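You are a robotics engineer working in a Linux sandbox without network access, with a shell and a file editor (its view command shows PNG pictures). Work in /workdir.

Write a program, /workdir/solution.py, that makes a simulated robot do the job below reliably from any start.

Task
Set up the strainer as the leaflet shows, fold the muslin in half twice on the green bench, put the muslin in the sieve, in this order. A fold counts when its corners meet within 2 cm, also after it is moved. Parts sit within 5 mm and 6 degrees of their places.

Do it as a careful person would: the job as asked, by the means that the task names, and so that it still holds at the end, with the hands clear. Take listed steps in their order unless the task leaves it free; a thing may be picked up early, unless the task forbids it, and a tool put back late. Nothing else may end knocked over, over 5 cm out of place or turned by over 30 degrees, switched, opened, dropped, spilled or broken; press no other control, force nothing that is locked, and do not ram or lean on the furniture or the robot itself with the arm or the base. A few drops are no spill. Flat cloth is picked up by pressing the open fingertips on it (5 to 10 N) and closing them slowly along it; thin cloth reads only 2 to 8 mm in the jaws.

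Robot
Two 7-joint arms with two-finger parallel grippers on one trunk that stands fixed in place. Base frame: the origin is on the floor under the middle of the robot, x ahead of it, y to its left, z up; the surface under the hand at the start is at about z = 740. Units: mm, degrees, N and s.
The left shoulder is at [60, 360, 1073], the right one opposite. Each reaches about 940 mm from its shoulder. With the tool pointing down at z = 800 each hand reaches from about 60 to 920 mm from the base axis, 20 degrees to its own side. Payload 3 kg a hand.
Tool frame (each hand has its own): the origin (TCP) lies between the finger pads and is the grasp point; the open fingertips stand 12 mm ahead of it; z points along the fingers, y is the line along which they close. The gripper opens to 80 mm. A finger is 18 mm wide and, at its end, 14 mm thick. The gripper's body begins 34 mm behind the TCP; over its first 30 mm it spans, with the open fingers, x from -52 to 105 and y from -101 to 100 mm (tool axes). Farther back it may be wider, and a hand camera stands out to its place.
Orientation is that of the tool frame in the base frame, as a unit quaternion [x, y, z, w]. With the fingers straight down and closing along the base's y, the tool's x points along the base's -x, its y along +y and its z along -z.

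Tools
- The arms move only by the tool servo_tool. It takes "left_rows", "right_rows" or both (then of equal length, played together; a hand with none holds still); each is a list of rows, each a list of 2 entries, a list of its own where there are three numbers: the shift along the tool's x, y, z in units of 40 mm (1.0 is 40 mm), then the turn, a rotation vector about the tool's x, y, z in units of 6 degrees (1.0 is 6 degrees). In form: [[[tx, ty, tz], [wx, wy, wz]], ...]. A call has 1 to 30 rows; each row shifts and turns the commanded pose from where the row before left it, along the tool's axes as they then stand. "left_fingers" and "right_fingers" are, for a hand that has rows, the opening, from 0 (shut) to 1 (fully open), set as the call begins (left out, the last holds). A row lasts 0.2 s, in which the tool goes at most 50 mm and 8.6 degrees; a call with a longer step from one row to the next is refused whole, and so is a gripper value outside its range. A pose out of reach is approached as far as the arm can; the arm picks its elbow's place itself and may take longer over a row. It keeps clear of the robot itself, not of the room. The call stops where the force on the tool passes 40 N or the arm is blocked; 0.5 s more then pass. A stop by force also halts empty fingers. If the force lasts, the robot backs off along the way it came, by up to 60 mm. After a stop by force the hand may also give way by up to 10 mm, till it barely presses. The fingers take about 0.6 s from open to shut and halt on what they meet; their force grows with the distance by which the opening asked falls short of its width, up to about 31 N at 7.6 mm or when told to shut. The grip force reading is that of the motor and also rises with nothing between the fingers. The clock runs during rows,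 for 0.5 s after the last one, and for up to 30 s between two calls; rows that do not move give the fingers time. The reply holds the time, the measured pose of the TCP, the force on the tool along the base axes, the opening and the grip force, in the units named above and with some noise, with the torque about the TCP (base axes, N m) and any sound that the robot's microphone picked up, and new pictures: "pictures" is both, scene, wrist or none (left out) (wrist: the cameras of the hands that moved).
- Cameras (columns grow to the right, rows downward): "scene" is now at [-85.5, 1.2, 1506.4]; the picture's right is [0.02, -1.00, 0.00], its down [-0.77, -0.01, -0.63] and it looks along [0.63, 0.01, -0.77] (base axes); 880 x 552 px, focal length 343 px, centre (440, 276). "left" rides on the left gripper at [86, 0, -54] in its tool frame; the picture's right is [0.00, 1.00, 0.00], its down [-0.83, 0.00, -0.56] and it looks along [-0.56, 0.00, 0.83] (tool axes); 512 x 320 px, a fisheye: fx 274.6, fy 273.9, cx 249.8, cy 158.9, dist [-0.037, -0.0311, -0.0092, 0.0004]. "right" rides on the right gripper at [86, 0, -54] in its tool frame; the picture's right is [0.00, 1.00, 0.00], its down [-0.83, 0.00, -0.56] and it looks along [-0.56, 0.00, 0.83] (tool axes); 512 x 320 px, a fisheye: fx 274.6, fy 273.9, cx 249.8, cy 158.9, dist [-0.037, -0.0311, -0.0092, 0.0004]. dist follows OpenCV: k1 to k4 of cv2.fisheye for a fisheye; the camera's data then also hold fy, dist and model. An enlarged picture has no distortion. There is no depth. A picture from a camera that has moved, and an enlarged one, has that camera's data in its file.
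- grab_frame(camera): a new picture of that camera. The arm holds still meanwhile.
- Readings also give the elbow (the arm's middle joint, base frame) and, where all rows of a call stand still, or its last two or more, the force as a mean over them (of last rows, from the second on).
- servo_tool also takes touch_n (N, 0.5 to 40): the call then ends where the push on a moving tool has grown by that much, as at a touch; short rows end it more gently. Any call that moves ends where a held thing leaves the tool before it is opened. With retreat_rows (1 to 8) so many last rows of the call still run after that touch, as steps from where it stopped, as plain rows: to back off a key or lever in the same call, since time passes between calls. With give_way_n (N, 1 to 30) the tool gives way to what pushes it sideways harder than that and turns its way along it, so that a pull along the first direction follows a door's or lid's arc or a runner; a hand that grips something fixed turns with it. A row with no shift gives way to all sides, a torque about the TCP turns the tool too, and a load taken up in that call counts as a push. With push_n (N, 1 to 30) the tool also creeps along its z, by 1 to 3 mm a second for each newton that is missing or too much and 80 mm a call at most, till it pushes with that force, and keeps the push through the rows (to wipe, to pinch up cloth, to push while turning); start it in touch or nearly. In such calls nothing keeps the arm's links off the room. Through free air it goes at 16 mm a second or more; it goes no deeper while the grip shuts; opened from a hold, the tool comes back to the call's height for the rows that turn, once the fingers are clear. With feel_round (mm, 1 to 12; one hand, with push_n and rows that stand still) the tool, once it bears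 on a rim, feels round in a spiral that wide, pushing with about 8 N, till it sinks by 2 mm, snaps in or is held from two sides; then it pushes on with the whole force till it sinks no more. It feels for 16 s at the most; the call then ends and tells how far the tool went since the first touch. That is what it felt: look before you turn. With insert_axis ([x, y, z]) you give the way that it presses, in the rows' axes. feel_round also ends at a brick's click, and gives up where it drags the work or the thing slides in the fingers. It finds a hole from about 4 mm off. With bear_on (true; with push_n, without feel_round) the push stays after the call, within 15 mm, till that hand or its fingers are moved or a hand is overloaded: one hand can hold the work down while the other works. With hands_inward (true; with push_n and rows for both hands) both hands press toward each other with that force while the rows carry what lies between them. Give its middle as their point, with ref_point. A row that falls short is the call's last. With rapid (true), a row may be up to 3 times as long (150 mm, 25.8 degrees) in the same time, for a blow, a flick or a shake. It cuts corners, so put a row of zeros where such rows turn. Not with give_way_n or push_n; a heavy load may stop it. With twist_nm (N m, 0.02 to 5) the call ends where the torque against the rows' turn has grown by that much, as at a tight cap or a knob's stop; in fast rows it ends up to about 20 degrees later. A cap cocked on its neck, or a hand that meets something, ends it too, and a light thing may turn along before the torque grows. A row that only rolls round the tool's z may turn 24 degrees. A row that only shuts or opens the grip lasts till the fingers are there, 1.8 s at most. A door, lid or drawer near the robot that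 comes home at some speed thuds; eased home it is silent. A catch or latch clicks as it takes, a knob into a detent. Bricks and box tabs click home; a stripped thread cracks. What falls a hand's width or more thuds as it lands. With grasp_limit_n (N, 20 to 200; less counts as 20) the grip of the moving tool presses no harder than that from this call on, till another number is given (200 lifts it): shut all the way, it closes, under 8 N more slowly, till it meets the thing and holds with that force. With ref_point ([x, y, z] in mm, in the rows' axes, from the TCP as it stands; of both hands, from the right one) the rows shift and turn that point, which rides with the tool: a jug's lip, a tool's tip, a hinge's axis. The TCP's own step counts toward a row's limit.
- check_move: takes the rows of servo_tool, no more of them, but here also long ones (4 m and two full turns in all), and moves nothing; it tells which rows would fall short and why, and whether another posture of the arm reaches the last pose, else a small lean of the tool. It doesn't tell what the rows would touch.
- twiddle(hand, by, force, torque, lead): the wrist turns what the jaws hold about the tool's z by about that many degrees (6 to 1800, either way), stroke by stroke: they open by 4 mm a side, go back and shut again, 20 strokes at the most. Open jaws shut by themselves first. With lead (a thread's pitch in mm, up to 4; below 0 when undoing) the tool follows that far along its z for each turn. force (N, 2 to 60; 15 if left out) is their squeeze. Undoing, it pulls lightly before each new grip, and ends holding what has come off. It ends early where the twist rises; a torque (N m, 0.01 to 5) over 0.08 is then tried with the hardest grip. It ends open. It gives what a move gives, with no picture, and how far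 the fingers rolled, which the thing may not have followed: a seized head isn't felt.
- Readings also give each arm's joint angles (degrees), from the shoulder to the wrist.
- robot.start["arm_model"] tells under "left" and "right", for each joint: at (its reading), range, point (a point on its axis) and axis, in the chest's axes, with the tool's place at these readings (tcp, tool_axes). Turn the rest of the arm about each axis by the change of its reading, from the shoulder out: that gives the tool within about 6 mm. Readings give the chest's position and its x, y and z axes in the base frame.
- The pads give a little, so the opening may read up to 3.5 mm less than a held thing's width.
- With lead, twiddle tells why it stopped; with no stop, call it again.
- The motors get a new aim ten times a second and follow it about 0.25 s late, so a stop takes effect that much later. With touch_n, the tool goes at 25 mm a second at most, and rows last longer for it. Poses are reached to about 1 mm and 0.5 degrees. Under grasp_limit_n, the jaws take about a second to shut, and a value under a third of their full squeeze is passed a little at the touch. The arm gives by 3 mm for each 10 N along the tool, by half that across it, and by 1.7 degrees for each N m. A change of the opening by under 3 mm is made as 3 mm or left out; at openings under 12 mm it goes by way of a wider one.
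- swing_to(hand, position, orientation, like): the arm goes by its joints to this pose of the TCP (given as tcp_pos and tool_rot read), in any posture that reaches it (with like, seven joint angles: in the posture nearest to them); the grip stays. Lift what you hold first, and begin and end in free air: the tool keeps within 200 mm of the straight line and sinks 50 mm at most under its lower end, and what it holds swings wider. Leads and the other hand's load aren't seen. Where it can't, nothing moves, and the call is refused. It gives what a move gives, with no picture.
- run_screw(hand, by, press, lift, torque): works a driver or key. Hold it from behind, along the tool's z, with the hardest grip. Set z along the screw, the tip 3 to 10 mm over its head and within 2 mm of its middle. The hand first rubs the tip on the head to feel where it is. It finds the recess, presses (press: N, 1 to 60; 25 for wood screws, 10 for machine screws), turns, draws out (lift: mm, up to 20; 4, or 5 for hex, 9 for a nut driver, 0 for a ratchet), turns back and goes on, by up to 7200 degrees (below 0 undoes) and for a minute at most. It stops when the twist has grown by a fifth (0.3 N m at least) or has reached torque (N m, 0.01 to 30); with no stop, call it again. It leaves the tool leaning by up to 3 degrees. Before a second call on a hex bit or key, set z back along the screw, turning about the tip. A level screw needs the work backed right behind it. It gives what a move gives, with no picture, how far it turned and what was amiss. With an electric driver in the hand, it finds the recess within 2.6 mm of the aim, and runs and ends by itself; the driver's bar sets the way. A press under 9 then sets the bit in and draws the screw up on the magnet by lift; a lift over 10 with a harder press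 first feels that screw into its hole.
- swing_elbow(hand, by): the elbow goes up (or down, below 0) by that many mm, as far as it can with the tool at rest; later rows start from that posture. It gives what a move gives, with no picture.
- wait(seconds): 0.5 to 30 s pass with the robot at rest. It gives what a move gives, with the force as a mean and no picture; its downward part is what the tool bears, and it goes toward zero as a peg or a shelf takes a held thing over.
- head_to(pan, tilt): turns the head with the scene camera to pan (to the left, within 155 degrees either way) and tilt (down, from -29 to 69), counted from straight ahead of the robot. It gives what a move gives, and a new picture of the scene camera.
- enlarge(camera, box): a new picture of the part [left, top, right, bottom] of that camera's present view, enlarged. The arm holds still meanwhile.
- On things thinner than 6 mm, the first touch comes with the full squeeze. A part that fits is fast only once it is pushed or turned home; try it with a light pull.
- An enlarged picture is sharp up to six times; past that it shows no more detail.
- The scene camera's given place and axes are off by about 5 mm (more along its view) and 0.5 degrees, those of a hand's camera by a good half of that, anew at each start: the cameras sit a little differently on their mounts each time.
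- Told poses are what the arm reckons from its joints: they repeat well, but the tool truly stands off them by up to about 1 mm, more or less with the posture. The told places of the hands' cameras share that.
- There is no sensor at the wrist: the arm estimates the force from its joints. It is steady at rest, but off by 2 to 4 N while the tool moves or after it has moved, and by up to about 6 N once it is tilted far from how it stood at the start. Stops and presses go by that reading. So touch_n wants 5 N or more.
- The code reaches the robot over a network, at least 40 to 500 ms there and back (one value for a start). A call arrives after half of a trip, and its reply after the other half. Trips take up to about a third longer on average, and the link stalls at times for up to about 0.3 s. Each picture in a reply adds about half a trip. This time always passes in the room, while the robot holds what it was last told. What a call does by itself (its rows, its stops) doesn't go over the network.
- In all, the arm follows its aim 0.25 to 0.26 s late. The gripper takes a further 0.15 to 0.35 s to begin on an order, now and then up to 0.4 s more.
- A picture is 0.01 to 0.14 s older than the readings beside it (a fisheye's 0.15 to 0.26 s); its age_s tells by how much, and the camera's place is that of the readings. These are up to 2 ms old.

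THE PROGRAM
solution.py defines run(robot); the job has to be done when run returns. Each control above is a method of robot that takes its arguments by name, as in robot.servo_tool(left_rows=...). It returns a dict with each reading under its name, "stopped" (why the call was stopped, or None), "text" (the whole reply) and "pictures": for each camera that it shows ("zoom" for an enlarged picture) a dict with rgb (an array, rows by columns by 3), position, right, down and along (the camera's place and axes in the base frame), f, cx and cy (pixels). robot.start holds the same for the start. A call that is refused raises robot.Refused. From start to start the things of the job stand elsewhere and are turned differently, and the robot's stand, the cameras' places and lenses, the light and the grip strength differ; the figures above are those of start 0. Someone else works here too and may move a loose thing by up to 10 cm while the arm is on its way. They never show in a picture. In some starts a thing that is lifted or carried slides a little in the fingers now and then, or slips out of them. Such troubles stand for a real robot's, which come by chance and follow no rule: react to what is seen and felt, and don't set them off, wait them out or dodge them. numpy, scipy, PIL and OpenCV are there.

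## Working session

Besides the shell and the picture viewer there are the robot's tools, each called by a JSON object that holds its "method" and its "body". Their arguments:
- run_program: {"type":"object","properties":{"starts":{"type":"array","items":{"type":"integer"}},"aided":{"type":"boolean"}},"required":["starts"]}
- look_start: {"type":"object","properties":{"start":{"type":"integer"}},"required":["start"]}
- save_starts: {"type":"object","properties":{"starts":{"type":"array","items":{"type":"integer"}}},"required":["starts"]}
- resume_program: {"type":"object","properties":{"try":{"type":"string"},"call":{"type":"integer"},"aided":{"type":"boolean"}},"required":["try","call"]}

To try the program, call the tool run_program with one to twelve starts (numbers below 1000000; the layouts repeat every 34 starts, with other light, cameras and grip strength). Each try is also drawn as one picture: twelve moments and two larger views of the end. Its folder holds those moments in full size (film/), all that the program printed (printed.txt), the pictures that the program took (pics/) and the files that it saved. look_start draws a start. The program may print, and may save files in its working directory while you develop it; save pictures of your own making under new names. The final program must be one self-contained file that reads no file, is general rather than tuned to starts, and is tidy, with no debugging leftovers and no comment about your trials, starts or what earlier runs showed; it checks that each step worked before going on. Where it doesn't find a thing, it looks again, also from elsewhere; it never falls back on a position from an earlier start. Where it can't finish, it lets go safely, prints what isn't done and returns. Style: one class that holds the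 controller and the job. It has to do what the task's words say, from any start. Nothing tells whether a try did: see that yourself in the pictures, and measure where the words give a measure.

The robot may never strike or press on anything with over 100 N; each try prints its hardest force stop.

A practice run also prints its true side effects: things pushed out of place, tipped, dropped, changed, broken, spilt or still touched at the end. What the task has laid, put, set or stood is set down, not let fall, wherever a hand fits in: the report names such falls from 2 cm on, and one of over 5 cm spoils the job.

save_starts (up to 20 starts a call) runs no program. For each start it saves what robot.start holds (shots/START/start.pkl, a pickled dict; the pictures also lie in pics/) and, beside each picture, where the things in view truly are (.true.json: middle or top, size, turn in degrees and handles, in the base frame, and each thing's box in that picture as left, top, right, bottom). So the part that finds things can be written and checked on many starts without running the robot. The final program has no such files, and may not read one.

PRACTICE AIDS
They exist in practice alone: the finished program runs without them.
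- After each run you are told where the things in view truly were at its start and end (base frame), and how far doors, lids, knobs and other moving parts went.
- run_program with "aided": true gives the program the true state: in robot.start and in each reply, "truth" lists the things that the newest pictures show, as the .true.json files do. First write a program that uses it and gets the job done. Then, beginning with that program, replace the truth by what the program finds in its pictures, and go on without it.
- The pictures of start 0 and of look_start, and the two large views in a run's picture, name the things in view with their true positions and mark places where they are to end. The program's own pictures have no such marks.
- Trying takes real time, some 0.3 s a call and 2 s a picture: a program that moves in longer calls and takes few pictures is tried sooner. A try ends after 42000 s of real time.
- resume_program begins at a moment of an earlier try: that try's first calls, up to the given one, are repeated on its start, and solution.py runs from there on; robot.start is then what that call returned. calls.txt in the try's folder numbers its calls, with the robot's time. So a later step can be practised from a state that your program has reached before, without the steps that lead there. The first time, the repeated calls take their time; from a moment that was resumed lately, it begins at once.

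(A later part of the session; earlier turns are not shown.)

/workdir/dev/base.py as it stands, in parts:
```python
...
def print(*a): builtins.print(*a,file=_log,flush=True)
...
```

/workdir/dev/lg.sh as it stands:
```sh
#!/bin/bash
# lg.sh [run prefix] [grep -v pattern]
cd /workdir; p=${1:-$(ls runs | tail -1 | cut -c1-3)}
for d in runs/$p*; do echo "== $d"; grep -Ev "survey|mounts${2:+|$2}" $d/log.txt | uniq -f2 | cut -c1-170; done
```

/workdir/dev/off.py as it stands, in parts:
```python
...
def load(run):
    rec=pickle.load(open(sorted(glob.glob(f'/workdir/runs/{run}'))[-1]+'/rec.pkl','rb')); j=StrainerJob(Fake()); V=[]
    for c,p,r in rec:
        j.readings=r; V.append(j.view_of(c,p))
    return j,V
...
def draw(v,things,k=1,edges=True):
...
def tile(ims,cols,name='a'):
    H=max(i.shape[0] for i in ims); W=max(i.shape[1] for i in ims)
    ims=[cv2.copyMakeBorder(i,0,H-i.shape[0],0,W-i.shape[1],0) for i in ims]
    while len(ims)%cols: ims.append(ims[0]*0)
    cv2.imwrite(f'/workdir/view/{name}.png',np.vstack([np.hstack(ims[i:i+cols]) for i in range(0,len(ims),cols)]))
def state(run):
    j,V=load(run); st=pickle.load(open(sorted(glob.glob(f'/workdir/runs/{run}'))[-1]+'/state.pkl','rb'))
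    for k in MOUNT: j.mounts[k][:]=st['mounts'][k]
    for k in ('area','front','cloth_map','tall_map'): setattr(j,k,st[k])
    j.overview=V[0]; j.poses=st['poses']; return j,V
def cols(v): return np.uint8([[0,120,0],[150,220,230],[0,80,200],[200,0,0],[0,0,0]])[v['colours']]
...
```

```bash
cd /workdir && dev/lg.sh
```

```text
== runs/040_start108
[15 24s] take r bearer 386 365 759 g -62 0 
[30 50s]   rub 2.0 [ 0.7  0.9 10. ] [ 0.2 -0.2  0.3]
[40 68s] PRINT Trying again: a part of the strainer is not to be seen
  File "solution.py", line 1047, in repeat     raise RuntimeError("it did not work in the tries allowed") RuntimeError: it did not work in the tries allowed
== runs/040_start110
[15 27s] take r bearer 321 -110 759 g -62 0 
[30 51s]   rub 2.0 [ 0.3 -0.7  7.9] [-0.2 -0.4 -0.3]
[41 68s] EXTRA right hand would fall short row 3, 4, 5 (row 3: joint 2, 4 at its end (1 is at the shoulder); short by 56.0 mm and 16.0 degrees; another posture of the arm
[41 68s]   infeasible
[42 68s] take r bearer 338 209 759 g -62 0 
[62 100s] EXTRA right hand would fall short row 3, 4, 5 (row 3: joint 2, 4 at its end (1 is at the shoulder); short by 50.0 mm and 14.0 degrees; another posture of the ar
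[62 100s]   infeasible
[63 100s] EXTRA right hand would fall short row 3, 4, 5 (row 3: joint 2, 4 at its end (1 is at the shoulder); short by 60.0 mm and 16.0 degrees; another posture of the ar
[63 100s]   infeasible
[64 100s] EXTRA right hand would fall short row 3, 4, 5 (row 3: joint 2, 4 at its end (1 is at the shoulder); short by 47.0 mm and 13.0 degrees; another posture of the ar
[64 100s]   infeasible
[65 100s] EXTRA right hand would fall short row 3, 4, 5 (row 3: joint 2, 4 at its end (1 is at the shoulder); short by 51.0 mm and 14.0 degrees; another posture of the ar
[65 100s]   infeasible
[66 100s] EXTRA right hand would fall short row 3, 4, 5 (row 3: joint 2, 4 at its end (1 is at the shoulder); short by 50.0 mm and 14.0 degrees; another posture of the ar
[66 100s]   infeasible
[67 100s] EXTRA right hand would fall short row 3, 4, 5 (row 3: joint 2, 4 at its end (1 is at the shoulder); short by 60.0 mm and 16.0 degrees; another posture of the ar
[67 100s]   infeasible
[68 100s] EXTRA right hand would fall short row 3, 4, 5 (row 3: joint 2, 4 at its end (1 is at the shoulder); short by 47.0 mm and 13.0 degrees; another posture of the ar
[68 100s]   infeasible
[69 100s] EXTRA right hand would fall short row 3, 4, 5 (row 3: joint 2, 4 at its end (1 is at the shoulder); short by 51.0 mm and 14.0 degrees; another posture of the ar
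[69 100s]   infeasible
[70 100s] EXTRA right hand would fall short row 3, 4, 5, 6 (row 3: joint 2, 4 at its end (1 is at the shoulder); short by 107.0 mm and 31.0 degrees; another posture of th
[70 100s]   infeasible
[71 100s] take r bearer 313 -435 759 g -62 12 
[87 125s]   rub 2.0 [-0.1 -0.2  7.2] [0.6 0.4 0.3]
  File "solution.py", line 814, in fittings     seat = max(free, key=lambda seat: span(seat[:3, 3], (0, 0))) ValueError: max() iterable argument is empty
== runs/040_start115
[15 26s] take r bearer 406 -35 759 g -62 0 
[29 50s]   rub 2.0 [ 0.1 -0.   4.2] [-0.1 -2.1  0.1]
[40 66s] take r bearer 538 134 759 g -62 0 
[55 92s]   rub 2.0 [-0.3  0.1 10. ] [ 0.4 -0.2 -0.1]
[67 112s] take r bearer 477 -306 759 g -62 18 
[73 122s] STOP stopped in row 1 (right hand): the force on the tool passed its limit at 45 N (the readings are from after the stop); th
[73 123s] PRINT Trying again: stopped in row 1 (right hand): the force on the tool passed its limit at 45 N (the readings are from after the stop); the commanded pose is 
[76 128s] PRINT Trying again: a part of the strainer is not to be seen
  File "solution.py", line 1047, in repeat     raise RuntimeError("it did not work in the tries allowed") RuntimeError: it did not work in the tries allowed
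== runs/040_start120
[15 24s] take r bearer 332 -20 759 g -62 0 
[31 47s]   rub 2.0 [-0.6 -0.7  7.4] [-0.3  1.  -0.2]
[42 63s] take r bearer 389 -55 759 g -62 0 
[57 86s]   rub 2.0 [-0.9  0.1 10. ] [ 0.4 -0.2  0.2]
[61 96s]   rub 2.6 [-0.3  2.4 -0.2] [ 0.6 -0.2  1.9]
[72 113s] take r bearer 362 -386 759 g -62 12 
[79 124s]   held [ 0.5  0.9 -1.3] [0.5 1.4 0.2]
[82 128s]   held [ 0.2 -0.1 -0.5] [-0.2 -0.4 -0. ]
[88 134s]   held [-0.3  0.1 -0.1] [-0.3 -0.6 -0.1]
[88 134s]   rub 2.0 [1.4 2.2 9.1] [ 0.2 -0.2  1.6]
[92 144s]   held [-0.2  0.2 -0.1] [-0.5 -1.8 -0. ]
  File "solution.py", line 814, in fittings     seat = max(free, key=lambda seat: span(seat[:3, 3], (0, 0))) ValueError: max() iterable argument is empty
== runs/040_start127
[15 29s] take r bearer 316 -4 759 g -62 0 
[30 58s]   rub 2.0 [-0.4 -0.1  9.9] [-0.3  0.  -0.4]
[41 76s] take r bearer 310 323 759 g -62 0 
[50 96s] STOP stopped in row 5 (right hand): the held thing left the tool; the commanded pose is now the measured one
[50 98s] PRINT Trying again: stopped in row 5 (right hand): the held thing left the tool; the commanded pose is now the measured one
[54 106s] take r bearer 326 287 759 g -62 0 
[76 147s] EXTRA right hand would fall short row 2, 3, 4, 5, 6 (row 2: joint 2, 4 at its end (1 is at the shoulder); short by 10.0 mm and 2.0 degrees; another posture of t
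[76 147s]   infeasible
[77 147s] EXTRA right hand would fall short row 2, 3, 4, 5, 6 (row 2: joint 2, 4 at its end (1 is at the shoulder); short by 16.0 mm and 4.0 degrees; another posture of t
[77 147s]   infeasible
[78 147s] EXTRA right hand would fall short row 2, 3, 4, 5, 6 (row 2: joint 2, 4 at its end (1 is at the shoulder); short by 10.0 mm and 2.0 degrees; another posture of t
[78 147s]   infeasible
[79 147s] EXTRA right hand would fall short row 2, 3, 4, 5, 6 (row 2: joint 2, 4 at its end (1 is at the shoulder); short by 16.0 mm and 4.0 degrees; another posture of t
[79 147s]   infeasible
[80 147s] EXTRA left hand would fall short row 5 (row 5: the arm would meet the other arm; short by 13.0 mm and 1.0 degrees; another posture of the arm reaches the last p
[80 147s]   infeasible
[81 147s] take l bearer 330 -376 759 g -75 -24 
[82 147s] EXTRA left hand out of reach, approached as far as the arm can row 28 (row 28: the arm would meet the other arm; short by 12.0 mm and 1.0 degrees)
[85 159s] EXTRA left hand out of reach, approached as far as the arm can row 2 (row 2: the arm would meet the other arm; short by 25.0 mm and 0.0 degrees)
[87 161s] EXTRA left hand out of reach, approached as far as the arm can row 1 (row 1: the arm would meet the other arm; short by 37.0 mm and 0.0 degrees)
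[88 165s] PRINT Trying again: the bearer is not square in the jaws
[93 180s] EXTRA right hand would fall short row 2, 3, 4, 5, 6 (row 2: joint 2, 4 at its end (1 is at the shoulder); short by 10.0 mm and 2.0 degrees; another posture of t
[93 180s]   infeasible
[94 180s] EXTRA right hand would fall short row 2, 3, 4, 5, 6 (row 2: joint 2, 4 at its end (1 is at the shoulder); short by 16.0 mm and 4.0 degrees; another posture of t
[94 180s]   infeasible
[95 180s] EXTRA right hand would fall short row 2, 3, 4, 5, 6 (row 2: joint 2, 4 at its end (1 is at the shoulder); short by 10.0 mm and 2.0 degrees; another posture of t
[95 180s]   infeasible
[96 180s] EXTRA right hand would fall short row 2, 3, 4, 5, 6 (row 2: joint 2, 4 at its end (1 is at the shoulder); short by 16.0 mm and 4.0 degrees; another posture of t
[96 180s]   infeasible
[97 180s] EXTRA left hand would fall short row 5 (row 5: the arm would meet the other arm; short by 13.0 mm and 1.0 degrees; another posture of the arm reaches the last p
[97 180s]   infeasible
[98 180s] take l bearer 330 -376 759 g -75 -24 
[99 180s] EXTRA left hand out of reach, approached as far as the arm can row 28 (row 28: the arm would meet the other arm; short by 12.0 mm and 1.0 degrees)
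[102 192s] EXTRA left hand out of reach, approached as far as the arm can row 2 (row 2: the arm would meet the other arm; short by 24.0 mm and 0.0 degrees)
[104 194s] EXTRA left hand out of reach, approached as far as the arm can row 1 (row 1: the arm would meet the other arm; short by 37.0 mm and 0.0 degrees)
[105 198s] PRINT Trying again: the bearer is not square in the jaws
[106 198s] EXTRA left hand out of reach, approached as far as the arm can row 2 (row 2: the arm would meet the other arm; short by 18.0 mm and 0.0 degrees)
[110 212s] EXTRA right hand would fall short row 2, 3, 4, 5, 6 (row 2: joint 2, 4 at its end (1 is at the shoulder); short by 10.0 mm and 2.0 degrees; another posture of 
[110 212s]   infeasible
[111 212s] EXTRA right hand would fall short row 2, 3, 4, 5, 6 (row 2: joint 2, 4 at its end (1 is at the shoulder); short by 16.0 mm and 4.0 degrees; another posture of 
[111 212s]   infeasible
[112 212s] EXTRA right hand would fall short row 2, 3, 4, 5, 6 (row 2: joint 2, 4 at its end (1 is at the shoulder); short by 10.0 mm and 2.0 degrees; another posture of 
[112 212s]   infeasible
[113 212s] EXTRA right hand would fall short row 2, 3, 4, 5, 6 (row 2: joint 2, 4 at its end (1 is at the shoulder); short by 16.0 mm and 4.0 degrees; another posture of 
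[113 212s]   infeasible
[114 212s] EXTRA left hand would fall short row 5 (row 5: the arm would meet the other arm; short by 13.0 mm and 1.0 degrees; another posture of the arm reaches the last 
[114 212s]   infeasible
[115 212s] EXTRA left hand would fall short row 5, 6, 7, 8, 9 (row 5: the arm would meet the other arm; short by 25.0 mm and 2.0 degrees; another posture of the arm reach
[115 212s]   infeasible
[116 212s] take r bearer 330 -376 759 g 130 0 [ 288. -368.]
[125 229s] STOP stopped in row 2 (right hand): the held thing left the tool; the commanded pose is now the measured one
[125 232s] PRINT Trying again: stopped in row 2 (right hand): the held thing left the tool; the commanded pose is now the measured one
[130 240s] EXTRA right hand would fall short row 2, 3, 4, 5, 6 (row 2: joint 2, 4 at its end (1 is at the shoulder); short by 11.0 mm and 2.0 degrees; another posture of 
[130 240s]   infeasible
[131 240s] EXTRA right hand would fall short row 2, 3, 4, 5, 6 (row 2: joint 2, 4 at its end (1 is at the shoulder); short by 17.0 mm and 4.0 degrees; another posture of 
[131 240s]   infeasible
[132 240s] EXTRA right hand would fall short row 2, 3, 4, 5, 6 (row 2: joint 2, 4 at its end (1 is at the shoulder); short by 11.0 mm and 2.0 degrees; another posture of 
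[132 240s]   infeasible
[133 240s] EXTRA right hand would fall short row 2, 3, 4, 5, 6 (row 2: joint 2, 4 at its end (1 is at the shoulder); short by 17.0 mm and 4.0 degrees; another posture of 
[133 240s]   infeasible
[134 240s] EXTRA left hand would fall short row 5, 6, 7 (row 5: the arm would meet the other arm; short by 56.0 mm and 3.0 degrees; another posture of the arm reaches the
[134 240s]   infeasible
[135 240s] EXTRA left hand would fall short row 5, 6, 7 (row 5: the arm would meet the other arm; short by 49.0 mm and 3.0 degrees; another posture of the arm reaches the
[135 240s]   infeasible
[136 240s] take r bearer 329 -377 760 g 130 0 [ 288. -368.]
[156 277s] EXTRA right hand would fall short row 3, 4, 5, 6 (row 3: joint 2, 4 at its end (1 is at the shoulder); short by 142.0 mm and 36.0 degrees; another posture of t
[156 277s]   infeasible
[157 277s] EXTRA right hand would fall short row 3, 4, 5, 6 (row 3: joint 2, 4 at its end (1 is at the shoulder); short by 141.0 mm and 36.0 degrees; another posture of t
[157 277s]   infeasible
[158 277s] EXTRA right hand would fall short row 3, 4, 5, 6 (row 3: joint 2, 4 at its end (1 is at the shoulder); short by 142.0 mm and 36.0 degrees; another posture of t
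[158 277s]   infeasible
[159 277s] EXTRA right hand would fall short row 3, 4, 5, 6 (row 3: joint 2, 4 at its end (1 is at the shoulder); short by 141.0 mm and 36.0 degrees; another posture of t
[159 277s]   infeasible
[160 277s] EXTRA right hand would fall short row 2, 3, 4, 5, 6 (row 2: joint 2, 4 at its end (1 is at the shoulder); short by 25.0 mm and 6.0 degrees; another posture of 
[160 277s]   infeasible
[161 277s] take r bearer 288 -368 759 g -62 12 
  File "solution.py", line 814, in fittings     seat = max(free, key=lambda seat: span(seat[:3, 3], (0, 0))) ValueError: max() iterable argument is empty
== runs/040_start135
[15 25s] take r bearer 532 -59 759 g -62 0 
[29 47s]   rub 2.0 [0.2 0.5 4.7] [-0.4 -1.5  0.2]
[40 63s] take r bearer 593 198 759 g -62 0 
[51 84s]   held [ 0.6 -0.1  3.9] [-0.   2.8 -0.1]
[55 88s]   held [ 0.2 -0.2  4.4] [ 0.   3.  -0.1]
[55 88s]   rub 2.0 [ 1.1 -0.2 10. ] [ 0.1 -0.   0. ]
[59 97s]   held [ 0.6 -0.1  4.2] [ 0.2  2.6 -0. ]
[66 105s] take r bearer 551 -419 759 g 130 0 [ 538. -359.]
[85 130s] take r bearer 538 -359 759 g -62 0 
  File "solution.py", line 814, in fittings     seat = max(free, key=lambda seat: span(seat[:3, 3], (0, 0))) ValueError: max() iterable argument is empty
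```

```bash
cd /workdir && sed -n 66,77p runs/040_start115/calls.txt | tr '\n' ';'; grep survey runs/040_start108/log.txt | uniq -f2; cat > /tmp/a.py <<'E'
exec(open('/workdir/dev/off.py').read())
ims=[]
for run,calls in (('040_start115',(69,71,72)),('040_start108',(40,))):
  j,V=state(run)
  rec=pickle.load(open(f'/workdir/runs/{run}/rec.pkl','rb'))
  for (c,p,r),v in zip(rec,V):
    if r['call'] in calls: print(r['call'],c,r['right_tcp_pos']); ims.append(cv2.resize(draw(v,[]),(640,400)))
    if r['call']==40 and '108' in run: ims.append(cv2.resize(cols(v),(640,400)))
tile(ims[:4],2)
E
python3 /tmp/a.py
```

```text
66 111.9 s enlarge;67 112.5 s check_move;68 116.5 s servo_tool;69 116.6 s grab_frame;70 119.1 s servo_tool;71 119.2 s grab_frame;72 121.5 s servo_tool;73 122.7 s servo_tool;74 124.3 s servo_tool;75 128.2 s servo_tool;76 128.3 s enlarge;77 129.2 s enlarge;[3 3s] survey [ 644 -350  740]0.98 [578 378 740]0.76 [ 437 -397  759]0.95 [392 377 759]0.93 [391 -17 759]0.92
[14 24s] survey [ 636 -352  740]0.98 [570 367 740]0.98 [ 432 -399  759]0.95 [386 365 759]0.96 [386 -22 759]0.96
[40 68s] survey [ 636 -353  740]0.76 [570 367 740]0.98 [ 710 -365  814]0.96 [386 -22 759]0.95
[41 68s] survey [ 636 -353  740]0.75 [570 367 740]0.98 [ 710 -365  814]0.96 [386 -22 759]0.96
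[42 68s] survey [ 636 -353  740]0.76 [570 367 740]0.98 [ 710 -365  814]0.96 [386 -22 759]0.95
[43 68s] survey [ 636 -353  740]0.75 [570 367 740]0.98 [ 710 -365  814]0.96 [386 -22 759]0.96
[44 68s] survey [ 636 -353  740]0.76 [570 367 740]0.98 [ 710 -365  814]0.96 [386 -22 759]0.96
[45 68s] survey [ 636 -353  740]0.75 [570 367 740]0.98 [ 710 -365  814]0.96 [386 -22 759]0.96
[46 68s] survey [ 636 -353  740]0.77 [570 367 740]0.98 [ 710 -365  814]0.96 [386 -22 759]0.95
[47 68s] survey [ 636 -353  740]0.75 [570 367 740]0.98 [ 710 -365  814]0.96 [386 -22 759]0.95
[48 68s] survey [ 636 -353  740]0.75 [570 367 740]0.98 [ 710 -365  814]0.96 [386 -22 759]0.96
69 right [466.0, -367.3, 892.9]
71 right [453.3, -364.8, 798.9]
40 scene [299.8, -640.4, 1119.9]
```

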